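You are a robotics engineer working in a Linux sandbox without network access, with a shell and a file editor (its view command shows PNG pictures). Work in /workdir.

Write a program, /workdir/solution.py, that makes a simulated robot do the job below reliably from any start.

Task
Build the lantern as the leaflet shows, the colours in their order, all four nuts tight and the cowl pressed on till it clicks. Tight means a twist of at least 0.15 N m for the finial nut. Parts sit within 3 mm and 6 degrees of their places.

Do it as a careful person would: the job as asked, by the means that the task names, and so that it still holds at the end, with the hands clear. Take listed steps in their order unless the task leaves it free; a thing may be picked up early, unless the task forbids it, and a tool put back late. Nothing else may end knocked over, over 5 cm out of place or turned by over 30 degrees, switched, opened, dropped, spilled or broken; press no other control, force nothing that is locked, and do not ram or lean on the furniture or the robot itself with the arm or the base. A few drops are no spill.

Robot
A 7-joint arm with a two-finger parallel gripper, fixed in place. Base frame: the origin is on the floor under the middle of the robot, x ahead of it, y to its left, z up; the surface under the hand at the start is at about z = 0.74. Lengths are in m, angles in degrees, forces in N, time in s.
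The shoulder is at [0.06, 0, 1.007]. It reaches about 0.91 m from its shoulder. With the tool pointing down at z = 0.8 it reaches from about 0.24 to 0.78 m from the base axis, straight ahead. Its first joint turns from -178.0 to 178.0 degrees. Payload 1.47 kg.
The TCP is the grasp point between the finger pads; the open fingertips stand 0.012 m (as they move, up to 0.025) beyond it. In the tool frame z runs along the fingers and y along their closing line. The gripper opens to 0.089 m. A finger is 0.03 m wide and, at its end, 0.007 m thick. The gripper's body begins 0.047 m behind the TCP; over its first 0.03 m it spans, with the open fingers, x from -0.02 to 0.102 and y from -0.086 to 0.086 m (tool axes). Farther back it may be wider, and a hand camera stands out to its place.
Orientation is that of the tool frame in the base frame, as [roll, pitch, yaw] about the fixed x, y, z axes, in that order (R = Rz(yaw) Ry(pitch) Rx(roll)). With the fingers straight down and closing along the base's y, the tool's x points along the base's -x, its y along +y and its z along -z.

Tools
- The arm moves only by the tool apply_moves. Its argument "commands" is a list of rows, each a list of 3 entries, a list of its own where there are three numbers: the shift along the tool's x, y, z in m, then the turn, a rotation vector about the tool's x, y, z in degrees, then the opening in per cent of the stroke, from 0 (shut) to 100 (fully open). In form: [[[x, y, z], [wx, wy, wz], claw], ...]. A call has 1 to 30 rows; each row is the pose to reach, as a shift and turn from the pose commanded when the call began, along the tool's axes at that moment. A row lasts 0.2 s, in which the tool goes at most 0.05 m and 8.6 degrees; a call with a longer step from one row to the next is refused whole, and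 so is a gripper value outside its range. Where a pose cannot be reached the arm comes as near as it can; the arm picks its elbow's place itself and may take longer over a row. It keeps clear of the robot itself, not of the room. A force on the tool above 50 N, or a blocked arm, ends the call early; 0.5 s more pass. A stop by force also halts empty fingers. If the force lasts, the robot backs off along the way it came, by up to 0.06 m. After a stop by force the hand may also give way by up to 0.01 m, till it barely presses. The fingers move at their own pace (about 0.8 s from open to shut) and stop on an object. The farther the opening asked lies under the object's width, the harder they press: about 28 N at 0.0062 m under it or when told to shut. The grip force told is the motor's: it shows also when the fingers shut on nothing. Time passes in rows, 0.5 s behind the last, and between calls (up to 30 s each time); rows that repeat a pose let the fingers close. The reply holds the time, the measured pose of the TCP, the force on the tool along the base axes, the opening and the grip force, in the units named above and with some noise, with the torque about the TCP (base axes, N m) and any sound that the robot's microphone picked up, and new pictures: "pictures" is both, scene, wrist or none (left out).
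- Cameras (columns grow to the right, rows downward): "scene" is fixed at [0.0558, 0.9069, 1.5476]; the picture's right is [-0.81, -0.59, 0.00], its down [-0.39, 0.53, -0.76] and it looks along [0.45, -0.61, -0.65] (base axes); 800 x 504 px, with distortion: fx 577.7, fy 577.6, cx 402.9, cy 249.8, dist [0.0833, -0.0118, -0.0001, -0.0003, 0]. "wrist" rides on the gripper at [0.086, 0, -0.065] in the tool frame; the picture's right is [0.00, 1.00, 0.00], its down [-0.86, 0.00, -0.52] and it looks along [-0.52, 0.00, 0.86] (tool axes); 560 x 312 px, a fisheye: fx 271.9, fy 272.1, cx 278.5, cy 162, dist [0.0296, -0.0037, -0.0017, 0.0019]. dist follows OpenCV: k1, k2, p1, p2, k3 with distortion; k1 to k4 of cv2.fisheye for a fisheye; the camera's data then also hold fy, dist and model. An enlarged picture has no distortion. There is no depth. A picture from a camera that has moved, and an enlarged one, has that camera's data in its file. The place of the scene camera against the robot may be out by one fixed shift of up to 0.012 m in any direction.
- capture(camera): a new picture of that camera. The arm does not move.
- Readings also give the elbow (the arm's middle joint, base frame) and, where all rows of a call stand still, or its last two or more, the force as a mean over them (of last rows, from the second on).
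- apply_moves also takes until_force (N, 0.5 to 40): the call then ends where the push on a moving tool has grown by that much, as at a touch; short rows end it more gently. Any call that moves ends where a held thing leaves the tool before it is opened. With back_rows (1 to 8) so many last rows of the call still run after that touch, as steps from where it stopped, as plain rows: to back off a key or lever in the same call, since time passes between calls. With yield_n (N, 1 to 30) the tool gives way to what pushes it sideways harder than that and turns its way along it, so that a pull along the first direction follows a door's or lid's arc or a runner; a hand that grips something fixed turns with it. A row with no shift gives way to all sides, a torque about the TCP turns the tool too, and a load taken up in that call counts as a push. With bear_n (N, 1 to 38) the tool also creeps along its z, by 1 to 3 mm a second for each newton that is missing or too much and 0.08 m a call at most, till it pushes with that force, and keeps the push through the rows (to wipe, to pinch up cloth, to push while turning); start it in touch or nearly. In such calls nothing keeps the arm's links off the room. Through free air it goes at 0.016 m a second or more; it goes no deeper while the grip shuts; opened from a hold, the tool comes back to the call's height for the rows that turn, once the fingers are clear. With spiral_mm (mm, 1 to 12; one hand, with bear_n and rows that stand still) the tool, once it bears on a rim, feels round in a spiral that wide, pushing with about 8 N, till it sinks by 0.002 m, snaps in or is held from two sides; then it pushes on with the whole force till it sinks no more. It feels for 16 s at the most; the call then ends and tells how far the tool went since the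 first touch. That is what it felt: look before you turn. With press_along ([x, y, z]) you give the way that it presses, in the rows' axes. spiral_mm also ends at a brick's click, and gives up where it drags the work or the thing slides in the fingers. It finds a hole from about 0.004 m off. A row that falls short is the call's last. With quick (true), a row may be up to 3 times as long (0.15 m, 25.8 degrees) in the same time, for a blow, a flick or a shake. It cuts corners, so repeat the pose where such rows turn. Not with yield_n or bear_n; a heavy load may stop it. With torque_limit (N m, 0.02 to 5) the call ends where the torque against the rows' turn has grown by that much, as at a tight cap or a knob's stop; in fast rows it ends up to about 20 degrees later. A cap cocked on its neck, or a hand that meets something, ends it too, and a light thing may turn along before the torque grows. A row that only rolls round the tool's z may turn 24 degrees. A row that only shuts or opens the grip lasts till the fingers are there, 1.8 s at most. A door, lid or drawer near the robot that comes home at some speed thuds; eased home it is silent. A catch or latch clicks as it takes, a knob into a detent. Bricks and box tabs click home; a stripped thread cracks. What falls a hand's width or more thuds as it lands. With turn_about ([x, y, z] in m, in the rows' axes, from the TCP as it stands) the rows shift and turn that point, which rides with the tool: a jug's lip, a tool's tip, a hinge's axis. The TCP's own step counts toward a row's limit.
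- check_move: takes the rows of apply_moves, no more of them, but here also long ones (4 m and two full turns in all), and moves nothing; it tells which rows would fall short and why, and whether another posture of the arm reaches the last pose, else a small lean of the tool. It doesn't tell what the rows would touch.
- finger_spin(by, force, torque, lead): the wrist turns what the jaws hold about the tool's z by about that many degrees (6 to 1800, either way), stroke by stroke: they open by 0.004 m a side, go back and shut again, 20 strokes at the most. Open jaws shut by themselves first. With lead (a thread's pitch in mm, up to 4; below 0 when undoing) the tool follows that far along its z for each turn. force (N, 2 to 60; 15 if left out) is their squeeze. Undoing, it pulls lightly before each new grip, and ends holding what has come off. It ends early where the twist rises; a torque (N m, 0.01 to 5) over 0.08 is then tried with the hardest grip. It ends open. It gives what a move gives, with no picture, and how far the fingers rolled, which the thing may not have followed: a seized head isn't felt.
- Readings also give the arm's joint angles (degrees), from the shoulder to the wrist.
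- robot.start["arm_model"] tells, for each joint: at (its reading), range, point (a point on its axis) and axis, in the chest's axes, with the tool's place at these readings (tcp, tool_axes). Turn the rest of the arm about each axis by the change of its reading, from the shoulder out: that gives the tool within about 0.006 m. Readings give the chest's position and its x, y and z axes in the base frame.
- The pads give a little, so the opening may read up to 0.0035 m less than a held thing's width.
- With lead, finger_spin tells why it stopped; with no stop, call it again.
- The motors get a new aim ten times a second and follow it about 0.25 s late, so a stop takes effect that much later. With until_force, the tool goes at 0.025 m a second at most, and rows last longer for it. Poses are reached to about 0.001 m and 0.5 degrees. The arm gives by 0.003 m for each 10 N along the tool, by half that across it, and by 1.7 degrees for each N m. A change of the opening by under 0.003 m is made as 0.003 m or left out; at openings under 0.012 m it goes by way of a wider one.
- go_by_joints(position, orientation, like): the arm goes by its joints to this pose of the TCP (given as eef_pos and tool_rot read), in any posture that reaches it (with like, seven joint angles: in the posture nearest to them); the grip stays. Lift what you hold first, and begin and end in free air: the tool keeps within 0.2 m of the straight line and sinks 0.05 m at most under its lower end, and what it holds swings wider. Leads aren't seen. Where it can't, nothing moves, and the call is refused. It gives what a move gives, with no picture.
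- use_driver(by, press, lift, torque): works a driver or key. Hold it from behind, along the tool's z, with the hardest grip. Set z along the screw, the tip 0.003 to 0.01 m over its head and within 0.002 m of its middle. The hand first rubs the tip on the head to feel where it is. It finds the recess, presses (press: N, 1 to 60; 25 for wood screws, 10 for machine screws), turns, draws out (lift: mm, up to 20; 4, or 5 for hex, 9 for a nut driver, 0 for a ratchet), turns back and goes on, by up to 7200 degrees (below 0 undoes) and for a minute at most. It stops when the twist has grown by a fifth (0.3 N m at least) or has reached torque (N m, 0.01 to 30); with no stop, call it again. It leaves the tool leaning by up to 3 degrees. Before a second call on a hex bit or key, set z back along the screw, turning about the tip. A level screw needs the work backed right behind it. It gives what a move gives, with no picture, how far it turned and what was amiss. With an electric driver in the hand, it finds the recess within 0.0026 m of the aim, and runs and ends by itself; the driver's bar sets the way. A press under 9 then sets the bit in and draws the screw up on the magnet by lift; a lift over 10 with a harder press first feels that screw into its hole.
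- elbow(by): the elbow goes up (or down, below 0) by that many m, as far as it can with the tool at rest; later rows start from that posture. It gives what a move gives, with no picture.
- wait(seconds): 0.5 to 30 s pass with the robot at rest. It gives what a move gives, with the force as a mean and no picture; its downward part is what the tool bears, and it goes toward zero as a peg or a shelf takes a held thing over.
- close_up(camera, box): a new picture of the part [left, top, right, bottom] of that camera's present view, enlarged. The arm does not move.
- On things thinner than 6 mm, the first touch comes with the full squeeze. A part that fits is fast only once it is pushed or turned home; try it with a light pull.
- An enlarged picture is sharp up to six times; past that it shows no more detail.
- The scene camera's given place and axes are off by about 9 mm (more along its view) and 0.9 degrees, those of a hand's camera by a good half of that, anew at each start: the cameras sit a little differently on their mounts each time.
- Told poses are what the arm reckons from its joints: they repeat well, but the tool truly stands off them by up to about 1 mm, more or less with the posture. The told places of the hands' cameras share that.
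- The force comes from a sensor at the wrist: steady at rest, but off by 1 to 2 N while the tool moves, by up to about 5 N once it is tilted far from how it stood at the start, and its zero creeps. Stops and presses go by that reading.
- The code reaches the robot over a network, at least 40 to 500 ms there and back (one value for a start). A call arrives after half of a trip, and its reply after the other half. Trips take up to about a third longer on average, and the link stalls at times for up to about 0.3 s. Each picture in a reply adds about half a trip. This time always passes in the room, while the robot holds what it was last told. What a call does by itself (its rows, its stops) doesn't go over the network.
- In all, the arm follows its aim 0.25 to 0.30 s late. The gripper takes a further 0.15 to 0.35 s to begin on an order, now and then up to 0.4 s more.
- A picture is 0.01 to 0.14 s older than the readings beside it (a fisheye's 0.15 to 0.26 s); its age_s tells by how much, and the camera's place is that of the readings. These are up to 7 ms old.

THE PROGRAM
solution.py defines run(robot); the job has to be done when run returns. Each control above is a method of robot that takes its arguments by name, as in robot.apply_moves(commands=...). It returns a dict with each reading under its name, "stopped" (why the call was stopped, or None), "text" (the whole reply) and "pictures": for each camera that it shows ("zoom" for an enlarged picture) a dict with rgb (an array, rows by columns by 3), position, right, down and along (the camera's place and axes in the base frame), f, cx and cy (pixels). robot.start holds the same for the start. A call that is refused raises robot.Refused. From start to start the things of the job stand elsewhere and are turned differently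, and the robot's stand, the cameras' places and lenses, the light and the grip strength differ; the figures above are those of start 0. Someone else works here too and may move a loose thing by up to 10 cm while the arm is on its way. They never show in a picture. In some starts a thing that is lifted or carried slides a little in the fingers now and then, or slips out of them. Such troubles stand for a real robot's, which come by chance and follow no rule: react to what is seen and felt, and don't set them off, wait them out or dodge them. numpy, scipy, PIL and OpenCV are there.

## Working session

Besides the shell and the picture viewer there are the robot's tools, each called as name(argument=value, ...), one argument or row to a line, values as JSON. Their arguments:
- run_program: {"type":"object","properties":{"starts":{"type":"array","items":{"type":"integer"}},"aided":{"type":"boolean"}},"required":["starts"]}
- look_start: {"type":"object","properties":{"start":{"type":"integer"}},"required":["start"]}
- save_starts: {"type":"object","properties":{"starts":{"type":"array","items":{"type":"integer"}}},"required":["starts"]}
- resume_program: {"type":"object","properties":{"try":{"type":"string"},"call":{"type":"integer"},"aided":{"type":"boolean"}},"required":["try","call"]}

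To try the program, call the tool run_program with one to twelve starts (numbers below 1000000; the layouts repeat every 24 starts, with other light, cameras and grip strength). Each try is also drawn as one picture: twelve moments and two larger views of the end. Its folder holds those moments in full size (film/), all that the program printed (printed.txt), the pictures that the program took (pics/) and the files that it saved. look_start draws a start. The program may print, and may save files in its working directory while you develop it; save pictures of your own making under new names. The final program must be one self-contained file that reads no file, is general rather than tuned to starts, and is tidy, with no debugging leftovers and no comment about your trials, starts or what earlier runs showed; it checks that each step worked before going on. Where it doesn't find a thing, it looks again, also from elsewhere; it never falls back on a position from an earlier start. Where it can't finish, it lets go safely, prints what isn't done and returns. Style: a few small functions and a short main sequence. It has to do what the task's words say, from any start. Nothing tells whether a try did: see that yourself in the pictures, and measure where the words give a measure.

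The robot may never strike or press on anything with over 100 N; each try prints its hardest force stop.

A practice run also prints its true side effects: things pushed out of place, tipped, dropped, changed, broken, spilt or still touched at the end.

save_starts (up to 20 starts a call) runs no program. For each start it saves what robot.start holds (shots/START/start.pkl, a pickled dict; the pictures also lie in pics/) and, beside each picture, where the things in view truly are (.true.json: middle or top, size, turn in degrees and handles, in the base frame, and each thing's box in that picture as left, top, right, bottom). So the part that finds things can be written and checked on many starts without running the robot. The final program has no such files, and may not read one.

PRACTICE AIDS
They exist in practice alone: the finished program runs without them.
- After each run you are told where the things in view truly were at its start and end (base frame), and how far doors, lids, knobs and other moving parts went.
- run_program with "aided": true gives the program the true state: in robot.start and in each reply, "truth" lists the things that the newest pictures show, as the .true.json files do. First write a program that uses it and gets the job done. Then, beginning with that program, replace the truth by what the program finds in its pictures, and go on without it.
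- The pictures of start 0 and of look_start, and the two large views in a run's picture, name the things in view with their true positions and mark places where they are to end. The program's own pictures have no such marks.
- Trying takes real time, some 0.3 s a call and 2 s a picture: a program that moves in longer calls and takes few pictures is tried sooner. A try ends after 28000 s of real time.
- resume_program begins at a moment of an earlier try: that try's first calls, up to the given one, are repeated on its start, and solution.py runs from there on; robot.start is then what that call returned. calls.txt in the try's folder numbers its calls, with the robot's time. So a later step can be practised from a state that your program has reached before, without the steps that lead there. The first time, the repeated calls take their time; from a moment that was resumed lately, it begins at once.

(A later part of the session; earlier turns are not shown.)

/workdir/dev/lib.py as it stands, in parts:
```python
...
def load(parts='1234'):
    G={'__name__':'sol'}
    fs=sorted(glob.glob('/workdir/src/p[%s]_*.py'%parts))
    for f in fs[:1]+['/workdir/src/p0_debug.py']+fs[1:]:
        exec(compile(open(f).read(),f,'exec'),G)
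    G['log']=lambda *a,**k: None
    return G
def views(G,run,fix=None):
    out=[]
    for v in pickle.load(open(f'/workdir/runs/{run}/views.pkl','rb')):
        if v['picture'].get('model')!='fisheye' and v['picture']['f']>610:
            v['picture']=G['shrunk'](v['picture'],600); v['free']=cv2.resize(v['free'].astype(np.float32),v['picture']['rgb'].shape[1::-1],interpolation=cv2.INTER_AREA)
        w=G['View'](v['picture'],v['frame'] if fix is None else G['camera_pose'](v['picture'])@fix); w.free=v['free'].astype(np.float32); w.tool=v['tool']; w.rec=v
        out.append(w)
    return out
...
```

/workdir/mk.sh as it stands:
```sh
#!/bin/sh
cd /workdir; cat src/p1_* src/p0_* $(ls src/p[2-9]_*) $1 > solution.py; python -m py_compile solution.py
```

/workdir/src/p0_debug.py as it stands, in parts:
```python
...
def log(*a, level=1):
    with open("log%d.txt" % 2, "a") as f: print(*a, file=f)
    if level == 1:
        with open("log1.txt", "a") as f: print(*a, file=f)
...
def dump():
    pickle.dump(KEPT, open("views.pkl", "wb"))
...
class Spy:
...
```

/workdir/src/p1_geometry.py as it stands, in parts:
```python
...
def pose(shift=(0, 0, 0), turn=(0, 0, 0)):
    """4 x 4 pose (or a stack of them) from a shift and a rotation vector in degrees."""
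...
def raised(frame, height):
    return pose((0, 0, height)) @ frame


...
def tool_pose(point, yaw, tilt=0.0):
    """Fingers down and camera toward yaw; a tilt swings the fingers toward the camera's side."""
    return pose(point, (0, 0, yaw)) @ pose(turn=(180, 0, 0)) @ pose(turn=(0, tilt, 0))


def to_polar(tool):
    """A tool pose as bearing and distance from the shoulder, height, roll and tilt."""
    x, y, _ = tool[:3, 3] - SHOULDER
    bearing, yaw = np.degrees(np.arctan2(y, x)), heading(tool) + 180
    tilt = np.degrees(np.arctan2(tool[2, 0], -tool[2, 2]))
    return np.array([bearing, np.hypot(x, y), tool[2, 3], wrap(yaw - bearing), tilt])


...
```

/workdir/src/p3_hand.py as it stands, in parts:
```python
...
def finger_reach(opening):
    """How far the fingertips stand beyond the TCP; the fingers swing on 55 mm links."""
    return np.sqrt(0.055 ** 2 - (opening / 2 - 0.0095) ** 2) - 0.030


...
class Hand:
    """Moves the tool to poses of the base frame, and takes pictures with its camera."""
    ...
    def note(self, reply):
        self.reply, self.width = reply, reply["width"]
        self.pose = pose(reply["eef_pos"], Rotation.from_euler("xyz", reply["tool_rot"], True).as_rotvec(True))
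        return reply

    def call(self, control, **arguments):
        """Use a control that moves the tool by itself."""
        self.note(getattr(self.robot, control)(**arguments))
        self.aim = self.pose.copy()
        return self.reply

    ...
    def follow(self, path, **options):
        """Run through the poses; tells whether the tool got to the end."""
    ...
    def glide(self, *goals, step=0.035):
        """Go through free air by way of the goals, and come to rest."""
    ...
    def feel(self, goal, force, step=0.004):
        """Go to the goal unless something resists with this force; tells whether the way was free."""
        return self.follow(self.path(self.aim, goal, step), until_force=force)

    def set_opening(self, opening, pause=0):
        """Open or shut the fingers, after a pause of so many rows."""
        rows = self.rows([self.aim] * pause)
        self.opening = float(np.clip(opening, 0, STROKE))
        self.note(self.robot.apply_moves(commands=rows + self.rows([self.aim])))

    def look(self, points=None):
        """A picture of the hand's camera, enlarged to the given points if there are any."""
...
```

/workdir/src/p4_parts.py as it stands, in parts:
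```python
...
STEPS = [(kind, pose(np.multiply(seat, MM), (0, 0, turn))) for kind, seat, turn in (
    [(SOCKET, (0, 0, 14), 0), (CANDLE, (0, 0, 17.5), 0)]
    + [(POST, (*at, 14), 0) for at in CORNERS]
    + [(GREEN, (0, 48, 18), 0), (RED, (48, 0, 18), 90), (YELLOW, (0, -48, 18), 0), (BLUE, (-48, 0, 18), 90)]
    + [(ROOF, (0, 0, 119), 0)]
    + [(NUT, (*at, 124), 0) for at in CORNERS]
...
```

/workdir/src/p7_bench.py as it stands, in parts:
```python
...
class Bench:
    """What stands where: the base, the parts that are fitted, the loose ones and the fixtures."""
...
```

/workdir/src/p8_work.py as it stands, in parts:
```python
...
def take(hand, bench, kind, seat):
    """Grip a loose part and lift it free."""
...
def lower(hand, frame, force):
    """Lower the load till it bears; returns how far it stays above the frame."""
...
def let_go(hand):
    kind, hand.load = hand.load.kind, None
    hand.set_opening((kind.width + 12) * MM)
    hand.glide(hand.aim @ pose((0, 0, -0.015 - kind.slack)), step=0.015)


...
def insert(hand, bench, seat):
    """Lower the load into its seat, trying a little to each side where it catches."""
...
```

View /workdir/v/m1.png

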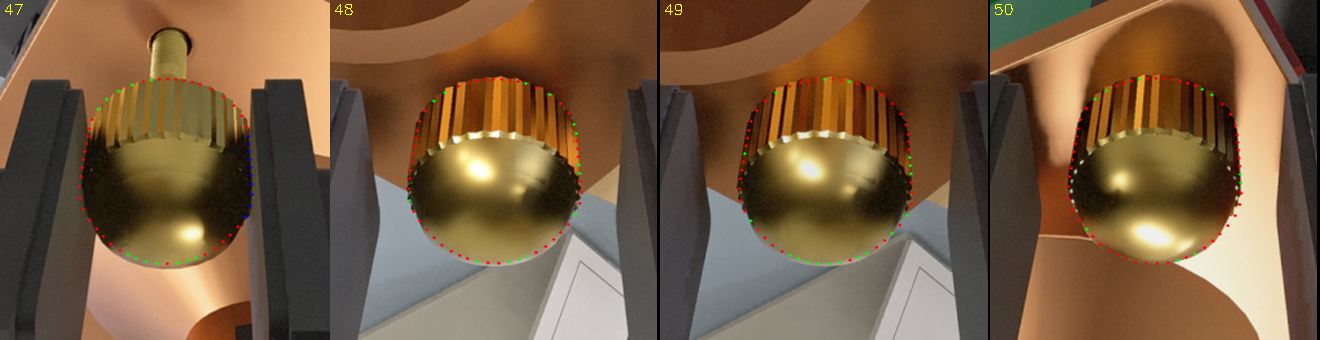

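View /workdir/runs/016_start0/film.png

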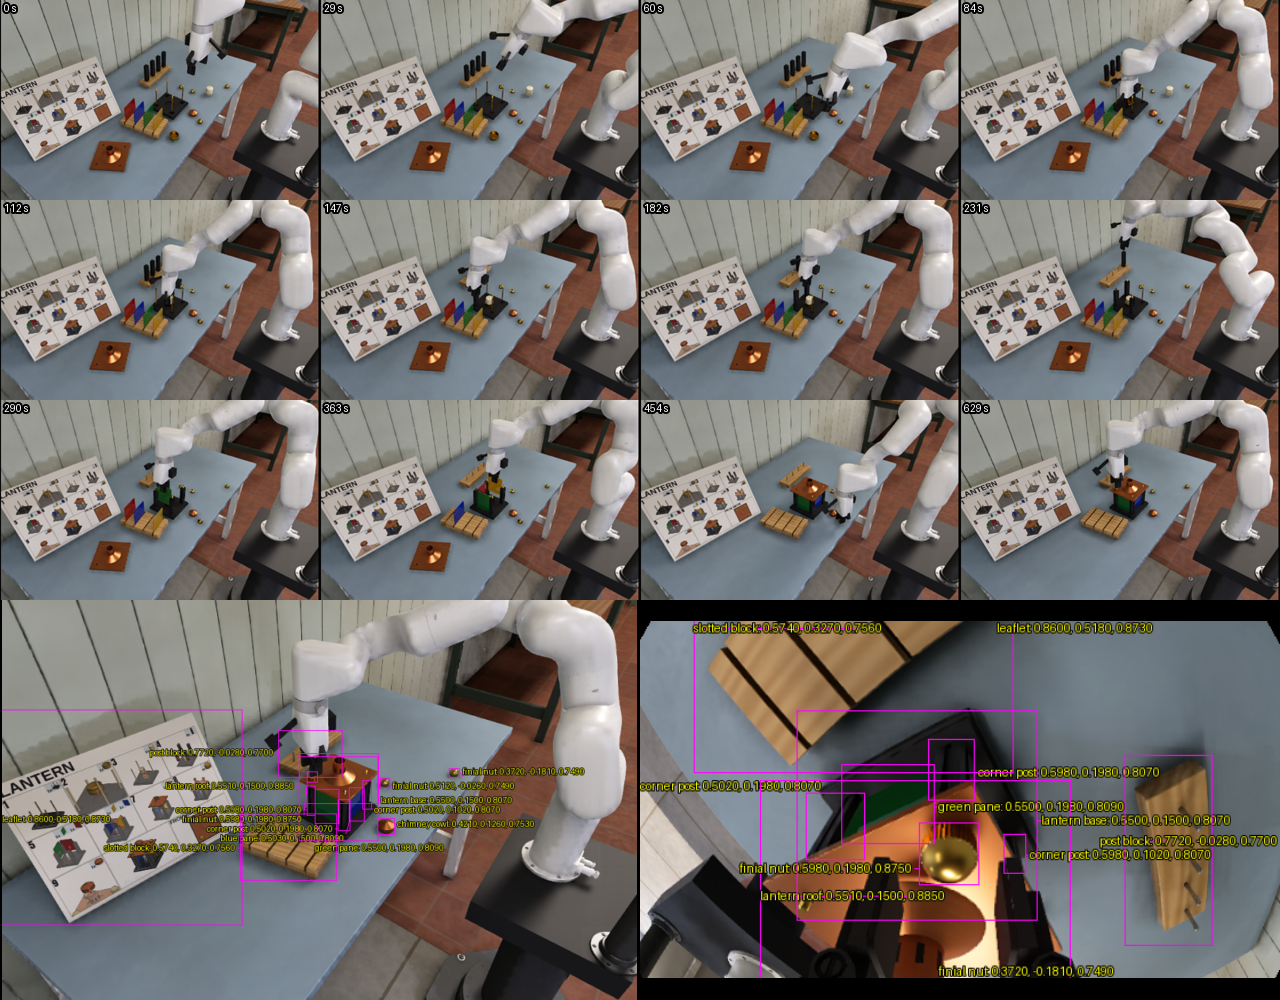

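```bash
cd /workdir && cat > dev/embed.py <<'E'
import sys,base64
print("STATE = pickle.loads(__import__('base64').b64decode(%r))" % base64.b64encode(open(sys.argv[1],'rb').read()).decode())
E
cat > dev/e9.py <<'E'

def restore(robot):
    robot = Spy(robot)
    robot.start = robot.capture(camera="wrist")
    hand = Hand(robot)
    hand.camera_fix, hand.mount, _, base, loose, held, seat = STATE
    hand.opening = hand.width
    bench = Bench.__new__(Bench); bench.hand=hand; bench.base=base; bench.top=base[2,3]
    K={k.name:k for k,_ in STEPS}
    bench.loose=[(K[n],f) for n,f in loose]; bench.fixtures=[]; bench.doubts=[]
    bench.fitted=[(k,base@s) for k,s in STEPS[:12]]
    return robot, hand, bench

def run(robot):
    try:
        robot, hand, bench = restore(robot)
        def rd(tag):
            r=hand.note(robot.wait(seconds=0.5))
            log(tag, r["tool_rot"], r["torque"], r["wrist_force"], r["width"], r["finger_force"], r.get("sound"))
        rd("open")
        hand.set_opening(0); rd("shut")
        a=hand.aim.copy()
        for k in [1,2,3,4,5,6,4,2,0,-1,-2,-3,-4,-6,-8,-12]:
            hand.follow([a@pose(turn=(0,0,k))]*2); rd(k)
            if abs(hand.reply["torque"][2])>0.32: break
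        hand.set_opening(0.0375)
        kind, seat = STEPS[-1]; seat=bench.base@seat
        hand.glide(raised(hand.aim,0.04))
        take(hand, bench, kind, seat)
        seat = insert(hand, bench, seat)
        log("call", robot.n)
        pickle.dump((hand.camera_fix, hand.mount, None, bench.base, [(k.name,f) for k,f in bench.loose], hand.load.held, seat), open("state.pkl","wb"))
        v=hand.look(); log([t for t in robot.truth if "cowl" in t["name"]])
        for f in (10,15,20,25,30,35):
            lower(hand, raised(seat,-0.01), f)
            rd(f); v=hand.look(); log([t for t in robot.truth if "cowl" in t["name"]])
            if hand.reply.get("sound"): break
        let_go(hand)
    except Exception:
        log(traceback.format_exc())
    dump()
E
python - <<'E'
import pickle
s=list(pickle.load(open('/workdir/runs/016_start0/state.pkl','rb'))); s[2]=None
pickle.dump(tuple(s),open('/tmp/state.pkl','wb'))
E
python dev/embed.py /tmp/state.pkl > /tmp/st.py; ./mk.sh "/tmp/st.py dev/e9.py"
```

```text
(no output)
```

resume_program(
  try="016_start0",
  call=199,
  aided=true,
)

```text
start 0: the program ran to its end; ended at 626 s after 1 calls; force stops 0; side effects: none; picture: runs/017_start0/film.png
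truly, at the start (base frame, m): candle socket middle [0.415, 0.31, 0.75], turned -162.0 degrees; votive candle middle [0.429, -0.065, 0.767], turned 36.0 degrees; corner post middle [0.768, 0.061, 0.818], turned -87.0 degrees; blue pane middle [0.599, 0.33, 0.802], turned -81.0 degrees; corner post middle [0.771, 0.001, 0.818], turned -87.0 degrees; yellow pane middle [0.5, 0.315, 0.802], turned -81.0 degrees; corner post middle [0.773, -0.058, 0.818], turned -87.0 degrees; red pane middle [0.648, 0.338, 0.802], turned -81.0 degrees; corner post middle [0.776, -0.118, 0.818], turned -87.0 degrees; green pane middle [0.549, 0.323, 0.802], turned -81.0 degrees; lantern roof middle [0.577, 0.546, 0.766], turned -149.0 degrees; finial nut middle [0.364, 0.156, 0.749], turned 130.0 degrees; finial nut middle [0.372, -0.181, 0.749], turned -75.0 degrees; finial nut middle [0.586, -0.024, 0.749], turned 74.0 degrees; finial nut middle [0.512, -0.026, 0.749], turned -81.0 degrees; chimney cowl middle [0.421, 0.126, 0.753], turned -85.0 degrees
truly, at the end (base frame, m): corner post middle [0.598, 0.198, 0.807], turned -90.0 degrees; blue pane middle [0.503, 0.15, 0.809], turned -90.0 degrees; corner post middle [0.598, 0.102, 0.807], turned -90.0 degrees; corner post middle [0.502, 0.198, 0.807], turned -90.0 degrees; red pane middle [0.598, 0.15, 0.809], turned -90.0 degrees; corner post middle [0.502, 0.102, 0.807], turned -90.0 degrees; green pane middle [0.55, 0.198, 0.809], turned 180.0 degrees; lantern roof middle [0.551, 0.15, 0.885], turned -180.0 degrees; finial nut middle [0.598, 0.198, 0.875], turned 80.0 degrees; finial nut middle [0.372, -0.181, 0.749], turned -75.0 degrees; finial nut middle [0.512, -0.026, 0.749], turned -81.0 degrees; chimney cowl middle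 [0.421, 0.126, 0.753], turned -85.0 degrees; lantern base middle [0.55, 0.15, 0.807], turned -90.0 degrees; slotted block middle [0.574, 0.327, 0.756], turned -81.0 degrees; post block middle [0.772, -0.028, 0.77], turned -88.0 degrees; leaflet middle [0.86, 0.518, 0.873], turned -102.0 degrees
```

```bash
cd /workdir && cat runs/017_start0/log1.txt | cut -c1-300
```

```text
Traceback (most recent call last):
  File "solution.py", line 975, in run
    robot, hand, bench = restore(robot)
                         ~~~~~~~^^^^^^^
  File "solution.py", line 964, in restore
    hand = Hand(robot)
  File "solution.py", line 334, in __init__
    self.note(robot.start)
    ~~~~~~~~~^^^^^^^^^^^^^
  File "solution.py", line 342, in note
    self.reply, self.width = reply, reply["width"]
                                    ~~~~~^^^^^^^^^
KeyError: 'width'
```

```bash
cd /workdir && sed -i 's/    robot.start = robot.capture(camera="wrist")/    robot.start = {**robot.wait(seconds=0.5), "pictures": robot.capture(camera="wrist")["pictures"]}/' dev/e9.py && ./mk.sh "/tmp/st.py dev/e9.py"
```

```text
(no output)
```

resume_program(
  try="016_start0",
  call=199,
  aided=true,
)

```text
start 0: the program ran to its end; ended at 722 s after 71 calls; force stops 0; side effects: none; picture: runs/018_start0/film.png
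truly, at the start (base frame, m): candle socket middle [0.415, 0.31, 0.75], turned -162.0 degrees; votive candle middle [0.429, -0.065, 0.767], turned 36.0 degrees; corner post middle [0.768, 0.061, 0.818], turned -87.0 degrees; blue pane middle [0.599, 0.33, 0.802], turned -81.0 degrees; corner post middle [0.771, 0.001, 0.818], turned -87.0 degrees; yellow pane middle [0.5, 0.315, 0.802], turned -81.0 degrees; corner post middle [0.773, -0.058, 0.818], turned -87.0 degrees; red pane middle [0.648, 0.338, 0.802], turned -81.0 degrees; corner post middle [0.776, -0.118, 0.818], turned -87.0 degrees; green pane middle [0.549, 0.323, 0.802], turned -81.0 degrees; lantern roof middle [0.577, 0.546, 0.766], turned -149.0 degrees; finial nut middle [0.364, 0.156, 0.749], turned 130.0 degrees; finial nut middle [0.372, -0.181, 0.749], turned -75.0 degrees; finial nut middle [0.586, -0.024, 0.749], turned 74.0 degrees; finial nut middle [0.512, -0.026, 0.749], turned -81.0 degrees; chimney cowl middle [0.421, 0.126, 0.753], turned -85.0 degrees
truly, at the end (base frame, m): corner post middle [0.598, 0.198, 0.807], turned -90.0 degrees; blue pane middle [0.503, 0.15, 0.809], turned -90.0 degrees; corner post middle [0.599, 0.102, 0.807], turned -90.0 degrees; corner post middle [0.502, 0.198, 0.807], turned -90.0 degrees; corner post middle [0.502, 0.102, 0.807], turned -90.0 degrees; green pane middle [0.55, 0.198, 0.809], turned 180.0 degrees; lantern roof middle [0.551, 0.15, 0.885], turned -180.0 degrees; finial nut middle [0.598, 0.198, 0.875], turned 86.0 degrees; finial nut middle [0.372, -0.181, 0.749], turned -75.0 degrees; finial nut middle [0.586, -0.024, 0.749], turned 74.0 degrees; finial nut middle [0.512, -0.026, 0.749], turned -81.0 degrees; chimney cowl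 middle [0.551, 0.15, 0.915], turned -8.0 degrees; lantern base middle [0.55, 0.15, 0.807], turned -90.0 degrees; slotted block middle [0.574, 0.327, 0.756], turned -81.0 degrees; post block middle [0.772, -0.028, 0.77], turned -88.0 degrees
```

```bash
cd /workdir && cat runs/018_start0/log1.txt | cut -c1-300
```

```text
open [179.9, -0.4, 63.0] [0.03, -0.03, -0.01] [-0.3, -0.1, 0.1] 0.0375 0.1 None
shut [179.9, -0.4, 63.0] [-0.06, -0.03, 0.06] [-0.6, -0.3, 0.2] 0.0244 28.2 None
1 [179.9, -0.4, 62.3] [0.01, -0.16, 0.12] [-0.2, 0.1, 0.1] 0.0244 28.0 None
2 [179.9, -0.4, 61.5] [0.06, -0.03, 0.04] [0.4, -0.1, 0.1] 0.0244 27.8 None
3 [-180.0, -0.4, 60.5] [0.0, -0.09, 0.21] [0.2, 0.1, -0.1] 0.0244 27.7 None
4 [180.0, -0.4, 59.6] [0.08, 0.01, 0.11] [0.1, -0.4, -0.1] 0.0244 28.0 None
5 [180.0, -0.4, 58.5] [0.12, 0.03, 0.12] [0.0, -0.1, -0.2] 0.0244 27.8 None
6 [-180.0, -0.4, 57.6] [-0.09, -0.09, 0.21] [0.2, 0.1, -0.3] 0.0244 28.4 None
4 [-180.0, -0.4, 59.1] [-0.07, -0.14, 0.08] [-0.4, -0.3, 0.0] 0.0244 27.6 None
2 [180.0, -0.4, 61.3] [-0.1, -0.06, 0.0] [-0.4, 0.2, -0.2] 0.0244 28.1 None
0 [179.9, -0.4, 63.0] [-0.02, -0.04, -0.11] [0.7, 0.4, -0.1] 0.0241 27.3 None
-1 [179.9, -0.4, 63.9] [0.04, 0.12, -0.11] [-0.1, 0.0, -0.1] 0.0241 27.8 None
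-2 [179.9, -0.4, 64.8] [0.0, -0.12, -0.11] [0.7, 0.4, 0.0] 0.0244 28.0 None
-3 [179.9, -0.4, 65.9] [-0.01, -0.16, -0.12] [-0.1, 0.0, -0.1] 0.0244 27.3 None
-4 [179.9, -0.4, 66.8] [0.02, 0.14, -0.1] [-0.8, -0.5, 0.7] 0.0244 28.2 None
-6 [179.9, -0.4, 68.8] [0.05, 0.16, -0.13] [0.6, -0.1, -0.1] 0.0244 28.0 None
-8 [179.9, -0.4, 70.8] [-0.02, 0.12, -0.11] [-0.6, -0.3, 0.8] 0.0244 27.5 None
-12 [179.9, -0.4, 74.9] [0.02, -0.11, -0.1] [-1.3, -0.6, 1.0] 0.0244 28.0 None
  inspect #0 [41] [421.4 126.1 740.4] sup 0.70 t 676 err [0.4 0.1 0.9] tilt 0
  grasp price 11.2 roll -79 tilt 20
  near #1 [43] [420.9 125.2 740.7] sup 0.78 t 684 err [-0.1 -0.8  1.2] tilt 0
  seat price 4.0 [17.    0.51  0.93 -1.86 20.29]
  hold #2 [48] [549.9 149.4 926.8] sup 0.46 t 697 err [ 0.8 -0.5  0.3] tilt 0
    held change [-0.4  0.1  0.1 -0.2  0.  -0. ] 0.0417
  down 6 [ 0.5 -1.3  2.5 -0.2 -0.  -0.2] [1.8, 1.2, 0.9] [0.05, -0.07, 0.01] 
call 50
[{'name': 'chimney cowl', 'centre': [0.55, 0.15, 0.916], 'size': [0.042, 0.042, 0.027], 'yaw': -10.0, 'tilt': 0, 'foot_top_z': [0.902, 0.93]}]
  down 10 [ 0.6 -1.4 12.4 -0.2 -0.  -0.2] [2.1, 0.3, 0.9] [0.03, -0.12, 0.0] 
10 [179.8, -20.5, 15.0] [0.06, -0.12, 0.0] [2.8, 1.5, 0.3] 0.0417 27.8 None
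[{'name': 'chimney cowl', 'centre': [0.55, 0.15, 0.916], 'size': [0.042, 0.042, 0.027], 'yaw': -10.0, 'tilt': 0, 'foot_top_z': [0.902, 0.93]}]
  down 15 [ 0.7 -1.5 11.1 -0.1 -0.2 -0.2] [1.7, 1.2, -0.2] [0.05, -0.08, 0.01] 
15 [-180.0, -20.6, 14.9] [0.06, -0.1, 0.0] [3.5, 1.9, -1.3] 0.0417 27.2 None
[{'name': 'chimney cowl', 'centre': [0.55, 0.15, 0.916], 'size': [0.042, 0.042, 0.027], 'yaw': -9.0, 'tilt': 0, 'foot_top_z': [0.903, 0.93]}]
  down 20 [ 1.4 -2.3  6.  -0.6 -0.6  0.1] [-2.9, -0.7, 16.0] [0.12, 0.03, -0.03] 
20 [-179.9, -21.0, 15.1] [0.05, 0.04, -0.03] [-3.5, -0.8, 16.5] 0.0417 27.8 None
[{'name': 'chimney cowl', 'centre': [0.551, 0.15, 0.915], 'size': [0.042, 0.042, 0.027], 'yaw': -9.0, 'tilt': 0, 'foot_top_z': [0.901, 0.928]}]
  down 25 [ 1.7 -3.3 -3.6 -0.7 -0.6  0.2] [-2.1, -0.1, 18.1] [0.05, 0.06, -0.02] 
25 [-179.9, -21.2, 15.2] [0.04, 0.07, -0.04] [-2.2, 0.0, 18.3] 0.0417 26.4 None
[{'name': 'chimney cowl', 'centre': [0.551, 0.15, 0.915], 'size': [0.042, 0.042, 0.027], 'yaw': -8.0, 'tilt': 0, 'foot_top_z': [0.901, 0.928]}]
  down 30 [ 1.9 -3.6 -5.6 -0.7 -0.6  0.1] [-2.4, -0.1, 18.2] [0.04, 0.07, -0.03] 
30 [-179.9, -21.2, 15.2] [0.03, 0.05, -0.04] [-2.6, -0.2, 18.4] 0.0412 26.5 None
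[{'name': 'chimney cowl', 'centre': [0.551, 0.15, 0.915], 'size': [0.042, 0.042, 0.027], 'yaw': -8.0, 'tilt': 0, 'foot_top_z': [0.901, 0.928]}]
  down 35 [ 2.1 -3.7 -7.  -0.7 -0.6  0.1] [-2.6, -0.2, 18.3] [0.03, 0.08, -0.03] 
35 [-179.9, -21.2, 15.2] [0.02, 0.08, -0.03] [-2.6, -0.2, 18.4] 0.0412 26.5 None
[{'name': 'chimney cowl', 'centre': [0.551, 0.15, 0.915], 'size': [0.042, 0.042, 0.027], 'yaw': -8.0, 'tilt': 0, 'foot_top_z': [0.901, 0.928]}]
```

```bash
cd /workdir && python - <<'E'
import pickle
V=pickle.load(open('/workdir/runs/016_start0/views.pkl','rb'))
for i in (47,48,49,50): print(V[i]['truth'])
E
cat > dev/e10.py <<'E'

def restore(robot):
    robot = Spy(robot)
    robot.start = {**robot.wait(seconds=0.5), "pictures": robot.capture(camera="wrist")["pictures"]}
    hand = Hand(robot)
    hand.camera_fix, hand.mount, _, base, loose, held, seat = STATE
    hand.opening = hand.width
    bench = Bench.__new__(Bench); bench.hand=hand; bench.base=base; bench.top=base[2,3]
    K={k.name:k for k,_ in STEPS}
    bench.loose=[(K[n],f) for n,f in loose]; bench.fixtures=[]; bench.doubts=[]
    bench.fitted=[(k,base@s) for k,s in STEPS[:12]]
    return robot, hand, bench

def run(robot):
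    try:
        robot, hand, bench = restore(robot)
        def rd(tag):
            r=hand.note(robot.wait(seconds=0.5)); robot.capture(camera="wrist")
            t=max([t for t in robot.truth if "nut" in t["name"]],key=lambda t:t["centre"][2])
            log(tag, r["tool_rot"][2], r["torque"], r["wrist_force"], r["width"], r.get("sound") or "", "yaw", t["yaw"], t["foot_top_z"])
        rd("open")
        hand.set_opening(0); rd("shut")
        a=hand.aim.copy()
        for k in [-5,-10,-20,-30,-45,-60,-75,-60,-45,-30,-20,-10,-5,0,5,10,15,20,30,40,50]:
            hand.follow([a@pose(turn=(0,0,k))]*2); rd(k)
            if abs(hand.reply["torque"][2])>0.42: break
        hand.set_opening(0.0375)
    except Exception:
        log(traceback.format_exc())
    dump()
E
./mk.sh "/tmp/st.py dev/e10.py"
```

```text
{'name': 'finial nut', 'centre': [0.598, 0.197, 0.897], 'size': [0.025, 0.025, 0.019], 'yaw': 100.0, 'tilt': 0, 'foot_top_z': [0.887, 0.907]}
{'name': 'finial nut', 'centre': [0.598, 0.198, 0.878], 'size': [0.025, 0.025, 0.019], 'yaw': 114.0, 'tilt': 0, 'foot_top_z': [0.868, 0.887]}
{'name': 'finial nut', 'centre': [0.598, 0.198, 0.875], 'size': [0.025, 0.025, 0.019], 'yaw': -65.0, 'tilt': 0, 'foot_top_z': [0.866, 0.885]}
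{'name': 'finial nut', 'centre': [0.598, 0.198, 0.875], 'size': [0.025, 0.025, 0.019], 'yaw': 80.0, 'tilt': 0, 'foot_top_z': [0.865, 0.884]}
```

resume_program(
  try="016_start0",
  call=199,
  aided=true,
)

```text
start 0: the program ran to its end; ended at 689 s after 71 calls; force stops 0; side effects: none; picture: runs/019_start0/film.png
truly, at the start (base frame, m): candle socket middle [0.415, 0.31, 0.75], turned -162.0 degrees; votive candle middle [0.429, -0.065, 0.767], turned 36.0 degrees; corner post middle [0.768, 0.061, 0.818], turned -87.0 degrees; blue pane middle [0.599, 0.33, 0.802], turned -81.0 degrees; corner post middle [0.771, 0.001, 0.818], turned -87.0 degrees; yellow pane middle [0.5, 0.315, 0.802], turned -81.0 degrees; corner post middle [0.773, -0.058, 0.818], turned -87.0 degrees; red pane middle [0.648, 0.338, 0.802], turned -81.0 degrees; corner post middle [0.776, -0.118, 0.818], turned -87.0 degrees; green pane middle [0.549, 0.323, 0.802], turned -81.0 degrees; lantern roof middle [0.577, 0.546, 0.766], turned -149.0 degrees; finial nut middle [0.364, 0.156, 0.749], turned 130.0 degrees; finial nut middle [0.372, -0.181, 0.749], turned -75.0 degrees; finial nut middle [0.586, -0.024, 0.749], turned 74.0 degrees; finial nut middle [0.512, -0.026, 0.749], turned -81.0 degrees; chimney cowl middle [0.421, 0.126, 0.753], turned -85.0 degrees
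truly, at the end (base frame, m): corner post middle [0.598, 0.198, 0.807], turned -90.0 degrees; blue pane middle [0.503, 0.15, 0.809], turned -90.0 degrees; corner post middle [0.598, 0.102, 0.807], turned -90.0 degrees; corner post middle [0.502, 0.198, 0.807], turned -90.0 degrees; red pane middle [0.598, 0.15, 0.809], turned -90.0 degrees; corner post middle [0.502, 0.102, 0.807], turned -90.0 degrees; green pane middle [0.55, 0.198, 0.809], turned 180.0 degrees; lantern roof middle [0.551, 0.15, 0.885], turned -180.0 degrees; finial nut middle [0.598, 0.198, 0.875], turned 79.0 degrees; finial nut middle [0.372, -0.181, 0.749], turned -75.0 degrees; finial nut middle [0.586, -0.024, 0.749], turned 74.0 degrees; finial nut middle [0.512, -0.026, 0.749], turned -81.0 degrees; chimney cowl middle [0.421, 0.126, 0.753], turned -85.0 degrees; lantern base middle [0.55, 0.15, 0.807], turned -90.0 degrees; slotted block middle [0.574, 0.327, 0.756], turned -81.0 degrees; post block middle [0.772, -0.028, 0.77], turned -88.0 degrees
```

```bash
cd /workdir && cat runs/019_start0/log1.txt | cut -c1-300
```

```text
open 63.0 [0.03, -0.03, -0.01] [-0.3, -0.1, 0.1] 0.0375  yaw 80.0 [0.865, 0.884]
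shut 63.0 [0.08, -0.07, 0.02] [-0.6, -0.2, 0.2] 0.0244  yaw 80.0 [0.865, 0.884]
-5 67.9 [0.09, -0.05, -0.21] [0.9, 0.3, -0.1] 0.0244  yaw 80.0 [0.865, 0.884]
-10 73.0 [0.01, -0.18, -0.07] [-1.6, -0.7, 0.9] 0.0244  yaw 85.0 [0.865, 0.884]
-20 83.1 [0.03, -0.14, -0.06] [-0.7, 0.0, 0.2] 0.0244  yaw 95.0 [0.865, 0.884]
-30 92.9 [-0.04, 0.04, -0.03] [0.5, 0.4, 0.0] 0.0244  yaw 105.0 [0.865, 0.884]
-45 107.9 [0.05, -0.1, -0.02] [0.0, 0.2, -0.1] 0.0244  yaw 120.0 [0.865, 0.884]
-60 122.9 [0.09, -0.05, -0.03] [-0.5, -0.6, 0.2] 0.0244  yaw 135.0 [0.865, 0.884]
-75 138.0 [-0.05, -0.04, 0.0] [-0.7, -0.2, 0.2] 0.0244  yaw 151.0 [0.865, 0.884]
-60 123.1 [-0.05, 0.04, 0.01] [0.3, 0.1, 0.0] 0.0244  yaw 136.0 [0.865, 0.884]
-45 108.0 [-0.01, -0.04, -0.04] [-1.6, -0.4, 0.8] 0.0244  yaw 121.0 [0.865, 0.884]
-30 92.9 [0.04, -0.06, 0.01] [0.6, 0.5, -0.1] 0.0244  yaw 106.0 [0.865, 0.884]
-20 83.1 [-0.06, 0.01, 0.03] [-0.7, -0.1, 0.5] 0.0244  yaw 97.0 [0.865, 0.884]
-10 73.2 [0.05, -0.1, 0.04] [0.9, 0.9, -0.2] 0.0241  yaw 89.0 [0.865, 0.884]
-5 68.3 [-0.04, -0.16, 0.14] [-0.8, -0.5, 0.3] 0.0244  yaw 85.0 [0.865, 0.884]
0 63.5 [0.12, 0.02, 0.09] [0.3, 0.3, 0.1] 0.0244  yaw 82.0 [0.865, 0.884]
5 58.5 [0.01, -0.12, 0.2] [-0.4, -0.1, 0.1] 0.0249  yaw 80.0 [0.865, 0.884]
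10 53.2 [0.05, -0.01, 0.15] [0.0, 0.1, -0.2] 0.0249  yaw 80.0 [0.865, 0.884]
15 48.2 [0.06, -0.11, 0.03] [0.1, -0.3, 0.1] 0.0249  yaw 80.0 [0.865, 0.884]
20 43.1 [0.04, 0.01, -0.02] [-0.2, -0.3, 0.3] 0.0249  yaw 80.0 [0.865, 0.884]
30 33.2 [0.06, 0.0, 0.11] [0.2, 0.1, 0.0] 0.0244  yaw 79.0 [0.865, 0.884]
40 23.2 [-0.01, -0.01, 0.06] [-0.2, -0.2, 0.0] 0.0249  yaw 79.0 [0.865, 0.884]
50 13.1 [-0.05, -0.09, 0.01] [-0.4, 0.0, 0.2] 0.0249  yaw 79.0 [0.865, 0.884]
```

```bash
cd /workdir && python - <<'E'
s=open('dev/e10.py').read()
i=s.index('        hand.set_opening(0); rd("shut")'); j=s.index('    except Exception')
s=s[:i]+'''        for by,f,t in [(60,15,0.2),(60,15,0.25),(60,15,0.3),(60,60,0.3),(120,60,0.4),(120,60,0.6),(120,60,1.0),(360,60,2.0)]:
            r=hand.call("finger_spin",by=by,force=f,torque=t,lead=1.0)
            log(by,f,t,"t",r["t"],r["text"].split("chest axes")[1].split("\\n",1)[1].replace("\\n"," | ")); rd("")
'''+s[j:]
open('dev/e11.py','w').write(s)
E
./mk.sh "/tmp/st.py dev/e11.py"
```

```text
(no output)
```

resume_program(
  try="016_start0",
  call=199,
  aided=true,
)

```text
start 0: the program ran to its end; ended at 788 s after 28 calls; force stops 0; side effects: none; picture: runs/020_start0/film.png
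truly, at the start (base frame, m): candle socket middle [0.415, 0.31, 0.75], turned -162.0 degrees; votive candle middle [0.429, -0.065, 0.767], turned 36.0 degrees; corner post middle [0.768, 0.061, 0.818], turned -87.0 degrees; blue pane middle [0.599, 0.33, 0.802], turned -81.0 degrees; corner post middle [0.771, 0.001, 0.818], turned -87.0 degrees; yellow pane middle [0.5, 0.315, 0.802], turned -81.0 degrees; corner post middle [0.773, -0.058, 0.818], turned -87.0 degrees; red pane middle [0.648, 0.338, 0.802], turned -81.0 degrees; corner post middle [0.776, -0.118, 0.818], turned -87.0 degrees; green pane middle [0.549, 0.323, 0.802], turned -81.0 degrees; lantern roof middle [0.577, 0.546, 0.766], turned -149.0 degrees; finial nut middle [0.364, 0.156, 0.749], turned 130.0 degrees; finial nut middle [0.372, -0.181, 0.749], turned -75.0 degrees; finial nut middle [0.586, -0.024, 0.749], turned 74.0 degrees; finial nut middle [0.512, -0.026, 0.749], turned -81.0 degrees; chimney cowl middle [0.421, 0.126, 0.753], turned -85.0 degrees
truly, at the end (base frame, m): corner post middle [0.598, 0.198, 0.807], turned -90.0 degrees; blue pane middle [0.503, 0.15, 0.809], turned -90.0 degrees; corner post middle [0.598, 0.102, 0.807], turned -90.0 degrees; corner post middle [0.502, 0.198, 0.807], turned -90.0 degrees; red pane middle [0.598, 0.15, 0.809], turned -90.0 degrees; corner post middle [0.502, 0.102, 0.807], turned -90.0 degrees; green pane middle [0.55, 0.198, 0.809], turned 180.0 degrees; lantern roof middle [0.551, 0.15, 0.885], turned 180.0 degrees; finial nut middle [0.598, 0.198, 0.875], turned 53.0 degrees; finial nut middle [0.372, -0.181, 0.749], turned -75.0 degrees; finial nut middle [0.586, -0.024, 0.749], turned 74.0 degrees; finial nut middle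 [0.512, -0.026, 0.749], turned -81.0 degrees; chimney cowl middle [0.421, 0.126, 0.753], turned -85.0 degrees; lantern base middle [0.55, 0.15, 0.807], turned -90.0 degrees; slotted block middle [0.574, 0.327, 0.756], turned -81.0 degrees; post block middle [0.772, -0.028, 0.77], turned -88.0 degrees
```

```bash
cd /workdir && cat runs/020_start0/log1.txt | cut -c1-300
```

```text
open 63.0 [0.03, -0.03, -0.01] [-0.3, -0.1, 0.1] 0.0375  yaw 80.0 [0.865, 0.884]
60 15 0.2 t 641.6 fingers rolled: 1.0 | strokes: 2 | stopped: the twist at the wrist rose to the torque asked for
 62.4 [-0.01, -0.01, -0.01] [-0.1, 0.1, 0.0] 0.0375  yaw 79.0 [0.865, 0.884]
60 15 0.25 t 655.2 fingers rolled: 1.0 | strokes: 2 | stopped: the twist at the wrist rose to the torque asked for
 61.6 [-0.01, -0.05, -0.01] [-0.4, 0.1, 0.1] 0.0375  yaw 79.0 [0.865, 0.884]
60 15 0.3 t 673.0 fingers rolled: 60.0 | strokes: 3
 1.6 [0.03, -0.02, 0.0] [-0.2, -0.2, 0.2] 0.0375  yaw 79.0 [0.865, 0.884]
60 60 0.3 t 688.1 fingers rolled: 1.0 | strokes: 2 | stopped: the twist at the wrist rose to the torque asked for
 -0.6 [0.04, -0.04, 0.0] [-0.3, -0.2, 0.0] 0.0367  yaw 78.0 [0.865, 0.884]
120 60 0.4 t 699.5 fingers rolled: 120.0 | strokes: 2
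 -120.4 [0.01, -0.03, 0.0] [-0.3, 0.0, 0.0] 0.0375  yaw 78.0 [0.865, 0.884]
120 60 0.6 t 726.2 fingers rolled: 120.0 | strokes: 2
 -119.7 [0.01, -0.09, 0.0] [-0.6, -0.1, 0.0] 0.0375  yaw 77.0 [0.865, 0.884]
120 60 1.0 t 753.2 fingers rolled: 120.0 | strokes: 2
 -119.6 [-0.02, -0.08, 0.0] [-0.6, 0.1, -0.4] 0.0375  yaw 77.0 [0.865, 0.884]
360 60 2.0 t 786.4 fingers rolled: 360.0 | strokes: 3
 -119.4 [-0.02, -0.06, -0.01] [-0.4, 0.1, -0.5] 0.0367  yaw 53.0 [0.865, 0.884]
```

```bash
cd /workdir && grep -c . runs/020_start0/log2.txt; grep -io "sound[^|]*\|crack[^|]*" runs/020_start0/log2.txt; python - <<'E'
s=open('dev/e10.py').read()
i=s.index('        def rd(tag)'); j=s.index('    except Exception')
s=s[:i]+'''        def rd(tag):
            r=hand.reply; robot.capture(camera="wrist")
            t=[t for t in robot.truth if "cowl" in t["name"]]
            log(tag, r["eef_pos"], r["torque"], r["wrist_force"], r["width"], r.get("sound") or "", r["stopped"], t)
        kind, seat = STEPS[-1]; seat=bench.base@seat
        hand.glide(raised(hand.aim,0.04))
        take(hand, bench, kind, seat)
        seat = insert(hand, bench, seat); rd("placed")
        let_go(hand); rd("free")
        top=tool_pose(raised(seat,0.027+finger_reach(0))[:3,3], to_polar(seat)[0])
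        hand.glide(raised(hand.aim,0.02)); hand.set_opening(0)
        hand.glide(raised(top,0.015)); rd("over")
        hand.feel(raised(top,-0.02),3,step=0.002); rd(3)
        for f in (5,5,5,5,5,5,5,5):
            hand.feel(raised(hand.aim,-0.006),f,step=0.001); rd(f)
            if hand.reply["wrist_force"][2]>38: break
        hand.glide(raised(top,0.015)); rd("over")
        hand.feel(raised(top,-0.02),3,step=0.002); rd(3)
        hand.glide(raised(top,0.015)); rd("over")
'''+s[j:]
open('dev/e12.py','w').write(s)
E
./mk.sh "/tmp/st.py dev/e12.py"
```

```text
35
```

resume_program(
  try="016_start0",
  call=199,
  aided=true,
)

```text
start 0: the program ran to its end; ended at 694 s after 46 calls; force stops 0; side effects: none; picture: runs/021_start0/film.png
truly, at the start (base frame, m): candle socket middle [0.415, 0.31, 0.75], turned -162.0 degrees; votive candle middle [0.429, -0.065, 0.767], turned 36.0 degrees; corner post middle [0.768, 0.061, 0.818], turned -87.0 degrees; blue pane middle [0.599, 0.33, 0.802], turned -81.0 degrees; corner post middle [0.771, 0.001, 0.818], turned -87.0 degrees; yellow pane middle [0.5, 0.315, 0.802], turned -81.0 degrees; corner post middle [0.773, -0.058, 0.818], turned -87.0 degrees; red pane middle [0.648, 0.338, 0.802], turned -81.0 degrees; corner post middle [0.776, -0.118, 0.818], turned -87.0 degrees; green pane middle [0.549, 0.323, 0.802], turned -81.0 degrees; lantern roof middle [0.577, 0.546, 0.766], turned -149.0 degrees; finial nut middle [0.364, 0.156, 0.749], turned 130.0 degrees; finial nut middle [0.372, -0.181, 0.749], turned -75.0 degrees; finial nut middle [0.586, -0.024, 0.749], turned 74.0 degrees; finial nut middle [0.512, -0.026, 0.749], turned -81.0 degrees; chimney cowl middle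 [0.421, 0.126, 0.753], turned -85.0 degrees
truly, at the end (base frame, m): corner post middle [0.598, 0.198, 0.807], turned -90.0 degrees; blue pane middle [0.503, 0.15, 0.809], turned -90.0 degrees; corner post middle [0.599, 0.102, 0.807], turned -90.0 degrees; corner post middle [0.502, 0.198, 0.807], turned -90.0 degrees; corner post middle [0.502, 0.102, 0.807], turned -90.0 degrees; green pane middle [0.55, 0.198, 0.809], turned 180.0 degrees; lantern roof middle [0.551, 0.15, 0.885], turned -180.0 degrees; finial nut middle [0.598, 0.198, 0.875], turned 80.0 degrees; finial nut middle [0.372, -0.181, 0.749], turned -75.0 degrees; finial nut middle [0.586, -0.024, 0.749], turned 74.0 degrees; finial nut middle [0.512, -0.026, 0.749], turned -81.0 degrees; chimney cowl middle [0.551, 0.15, 0.916], turned -10.0 degrees; lantern base middle [0.55, 0.15, 0.807], turned -90.0 degrees; slotted block middle [0.574, 0.327, 0.756], turned -81.0 degrees; post block middle [0.772, -0.028, 0.77], turned -88.0 degrees
```

```bash
cd /workdir && cat runs/021_start0/log1.txt | sed "s/the force on the tool changed by as much as was asked; the commanded pose is now the measured one//; s/'name': 'chimney cowl', //; s/'size': .0.042, 0.042, 0.027., //" | cut -c1-300
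```

```text
  inspect #0 [5] [421.5 125.9 740.4] sup 0.70 t 633 err [ 0.5 -0.1  0.9] tilt 0
  grasp price 11.2 roll -79 tilt 20
  near #1 [7] [420.9 125.6 740.8] sup 0.79 t 640 err [-0.1 -0.4  1.3] tilt 0
  seat price 4.0 [16.99  0.51  0.93 -1.97 20.19]
  hold #2 [12] [550.4 149.6 927. ] sup 0.52 t 654 err [ 0.4 -0.4  0.5] tilt 0
    held change [-0.3 -0.1  0.2 -0.2  0.   0. ] 0.0417
  down 6 [ 0.4 -0.9  3.   0.1 -0.  -0. ] [-0.1, 0.0, 0.7] [0.0, -0.02, -0.01] 
placed [0.5513, 0.1499, 0.9329] [0.0, -0.02, -0.01] [-0.1, 0.0, 0.7] 0.0417  stopped in row 9: the force on the tool changed by as much as was asked; the commanded pose now lies on the row's line, as far along as the tool got [{'centre': [0.551, 0.15, 0.916], 'yaw': -10.0, 'tilt': 0, 'foot_top_z': [
free [0.5413, 0.1474, 0.959] [0.04, -0.07, -0.01] [-0.6, -0.2, -0.2] 0.054  None [{'centre': [0.55, 0.15, 0.916], 'yaw': -10.0, 'tilt': 0, 'foot_top_z': [0.903, 0.93]}]
over [0.5503, 0.1498, 0.9663] [0.0, -0.03, -0.01] [-0.3, 0.1, 0.2] 0.0  None [{'centre': [0.55, 0.15, 0.916], 'yaw': -10.0, 'tilt': 0, 'foot_top_z': [0.903, 0.93]}]
3 [0.5507, 0.1499, 0.9542] [-0.01, 0.0, -0.01] [-0.3, 0.0, 1.0] 0.0  stopped in row 9: the force on the tool changed by as much as was asked; the commanded pose now lies on the row's line, as far along as the tool got [{'centre': [0.551, 0.15, 0.916], 'yaw': -10.0, 'tilt': 0, 'foot_top_z': [0.903, 0
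5 [0.5509, 0.1499, 0.9542] [-0.05, 0.0, 0.0] [-0.4, 0.3, 1.1] 0.0  stopped in row 6: the force on the tool changed by as much as was asked; the commanded pose now lies on the row's line, as far along as the tool got [{'centre': [0.551, 0.15, 0.916], 'yaw': -10.0, 'tilt': 0, 'foot_top_z': [0.903, 0.9
5 [0.5507, 0.1496, 0.9542] [-0.01, 0.0, 0.0] [-0.5, 0.1, 1.0] 0.0  stopped in row 6: the force on the tool changed by as much as was asked; the commanded pose now lies on the row's line, as far along as the tool got [{'centre': [0.551, 0.15, 0.916], 'yaw': -10.0, 'tilt': 0, 'foot_top_z': [0.903, 0.9
5 [0.5507, 0.1496, 0.9542] [0.01, -0.02, 0.0] [-0.6, 0.0, 0.8] 0.0  stopped in row 6: the force on the tool changed by as much as was asked; the commanded pose now lies on the row's line, as far along as the tool got [{'centre': [0.551, 0.15, 0.916], 'yaw': -10.0, 'tilt': 0, 'foot_top_z': [0.903, 0.
5 [0.5506, 0.1495, 0.9542] [-0.01, -0.04, 0.0] [-0.7, 0.2, 0.9] 0.0  stopped in row 6: the force on the tool changed by as much as was asked; the commanded pose now lies on the row's line, as far along as the tool got [{'centre': [0.551, 0.15, 0.916], 'yaw': -10.0, 'tilt': 0, 'foot_top_z': [0.903, 0
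5 [0.5508, 0.1497, 0.9542] [0.01, -0.04, 0.0] [-0.4, 0.2, 0.7] 0.0  stopped in row 6: the force on the tool changed by as much as was asked; the commanded pose now lies on the row's line, as far along as the tool got [{'centre': [0.551, 0.15, 0.916], 'yaw': -10.0, 'tilt': 0, 'foot_top_z': [0.903, 0.
5 [0.5505, 0.1495, 0.9542] [-0.02, -0.05, 0.0] [-0.8, 0.2, 0.7] 0.0  stopped in row 6: the force on the tool changed by as much as was asked; the commanded pose now lies on the row's line, as far along as the tool got [{'centre': [0.551, 0.15, 0.916], 'yaw': -10.0, 'tilt': 0, 'foot_top_z': [0.903, 0
5 [0.5506, 0.1497, 0.9542] [-0.02, -0.04, 0.0] [-0.5, 0.4, 0.9] 0.0  stopped in row 6: the force on the tool changed by as much as was asked; the commanded pose now lies on the row's line, as far along as the tool got [{'centre': [0.551, 0.15, 0.916], 'yaw': -10.0, 'tilt': 0, 'foot_top_z': [0.903, 0
5 [0.5508, 0.1497, 0.9542] [0.01, -0.03, 0.0] [-0.4, 0.1, 0.8] 0.0  stopped in row 6: the force on the tool changed by as much as was asked; the commanded pose now lies on the row's line, as far along as the tool got [{'centre': [0.551, 0.15, 0.916], 'yaw': -10.0, 'tilt': 0, 'foot_top_z': [0.903, 0.
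over [0.5501, 0.1496, 0.9657] [0.03, -0.02, -0.01] [-0.2, -0.2, 0.1] 0.0  None [{'centre': [0.551, 0.15, 0.916], 'yaw': -10.0, 'tilt': 0, 'foot_top_z': [0.903, 0.93]}]
3 [0.5507, 0.1495, 0.954] [0.0, -0.06, 0.0] [-0.7, 0.0, 0.7] 0.0  stopped in row 8: the force on the tool changed by as much as was asked; the commanded pose now lies on the row's line, as far along as the tool got [{'centre': [0.551, 0.15, 0.916], 'yaw': -10.0, 'tilt': 0, 'foot_top_z': [0.903, 0.93
over [0.55, 0.1494, 0.9668] [0.0, -0.05, -0.01] [-0.3, 0.0, -0.1] 0.0  None [{'centre': [0.551, 0.15, 0.916], 'yaw': -10.0, 'tilt': 0, 'foot_top_z': [0.903, 0.93]}]
```

```bash
cd /workdir && sed -i 's/for f in (5,5,5,5,5,5,5,5):/for f in (12,16,20,24,28,32,36,40):/; s/hand.feel(raised(hand.aim,-0.006),f,step=0.001); rd(f)/hand.feel(raised(hand.aim,-0.024),f,step=0.002); rd(f)/; s/if hand.reply\["wrist_force"\]\[2\]>38: break/if hand.reply.get("sound"): log(hand.reply["text"]); break/' dev/e12.py && ./mk.sh "/tmp/st.py dev/e12.py"
```

```text
(no output)
```

resume_program(
  try="016_start0",
  call=199,
  aided=true,
)

```text
start 0: the program ran to its end; ended at 700 s after 46 calls; force stops 0; side effects: none; picture: runs/022_start0/film.png
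truly, at the start (base frame, m): candle socket middle [0.415, 0.31, 0.75], turned -162.0 degrees; votive candle middle [0.429, -0.065, 0.767], turned 36.0 degrees; corner post middle [0.768, 0.061, 0.818], turned -87.0 degrees; blue pane middle [0.599, 0.33, 0.802], turned -81.0 degrees; corner post middle [0.771, 0.001, 0.818], turned -87.0 degrees; yellow pane middle [0.5, 0.315, 0.802], turned -81.0 degrees; corner post middle [0.773, -0.058, 0.818], turned -87.0 degrees; red pane middle [0.648, 0.338, 0.802], turned -81.0 degrees; corner post middle [0.776, -0.118, 0.818], turned -87.0 degrees; green pane middle [0.549, 0.323, 0.802], turned -81.0 degrees; lantern roof middle [0.577, 0.546, 0.766], turned -149.0 degrees; finial nut middle [0.364, 0.156, 0.749], turned 130.0 degrees; finial nut middle [0.372, -0.181, 0.749], turned -75.0 degrees; finial nut middle [0.586, -0.024, 0.749], turned 74.0 degrees; finial nut middle [0.512, -0.026, 0.749], turned -81.0 degrees; chimney cowl middle [0.421, 0.126, 0.753], turned -85.0 degrees
truly, at the end (base frame, m): corner post middle [0.598, 0.198, 0.807], turned -90.0 degrees; blue pane middle [0.503, 0.15, 0.809], turned -90.0 degrees; corner post middle [0.599, 0.102, 0.807], turned -90.0 degrees; corner post middle [0.503, 0.198, 0.807], turned -90.0 degrees; corner post middle [0.502, 0.102, 0.807], turned -90.0 degrees; green pane middle [0.55, 0.198, 0.809], turned 180.0 degrees; lantern roof middle [0.551, 0.15, 0.885], turned -180.0 degrees; finial nut middle [0.598, 0.198, 0.875], turned 80.0 degrees; finial nut middle [0.372, -0.181, 0.749], turned -75.0 degrees; finial nut middle [0.586, -0.024, 0.749], turned 74.0 degrees; finial nut middle [0.512, -0.026, 0.749], turned -81.0 degrees; chimney cowl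 middle [0.551, 0.15, 0.915], turned -10.0 degrees; lantern base middle [0.55, 0.15, 0.807], turned -90.0 degrees; slotted block middle [0.574, 0.327, 0.756], turned -81.0 degrees; post block middle [0.772, -0.028, 0.77], turned -88.0 degrees
```

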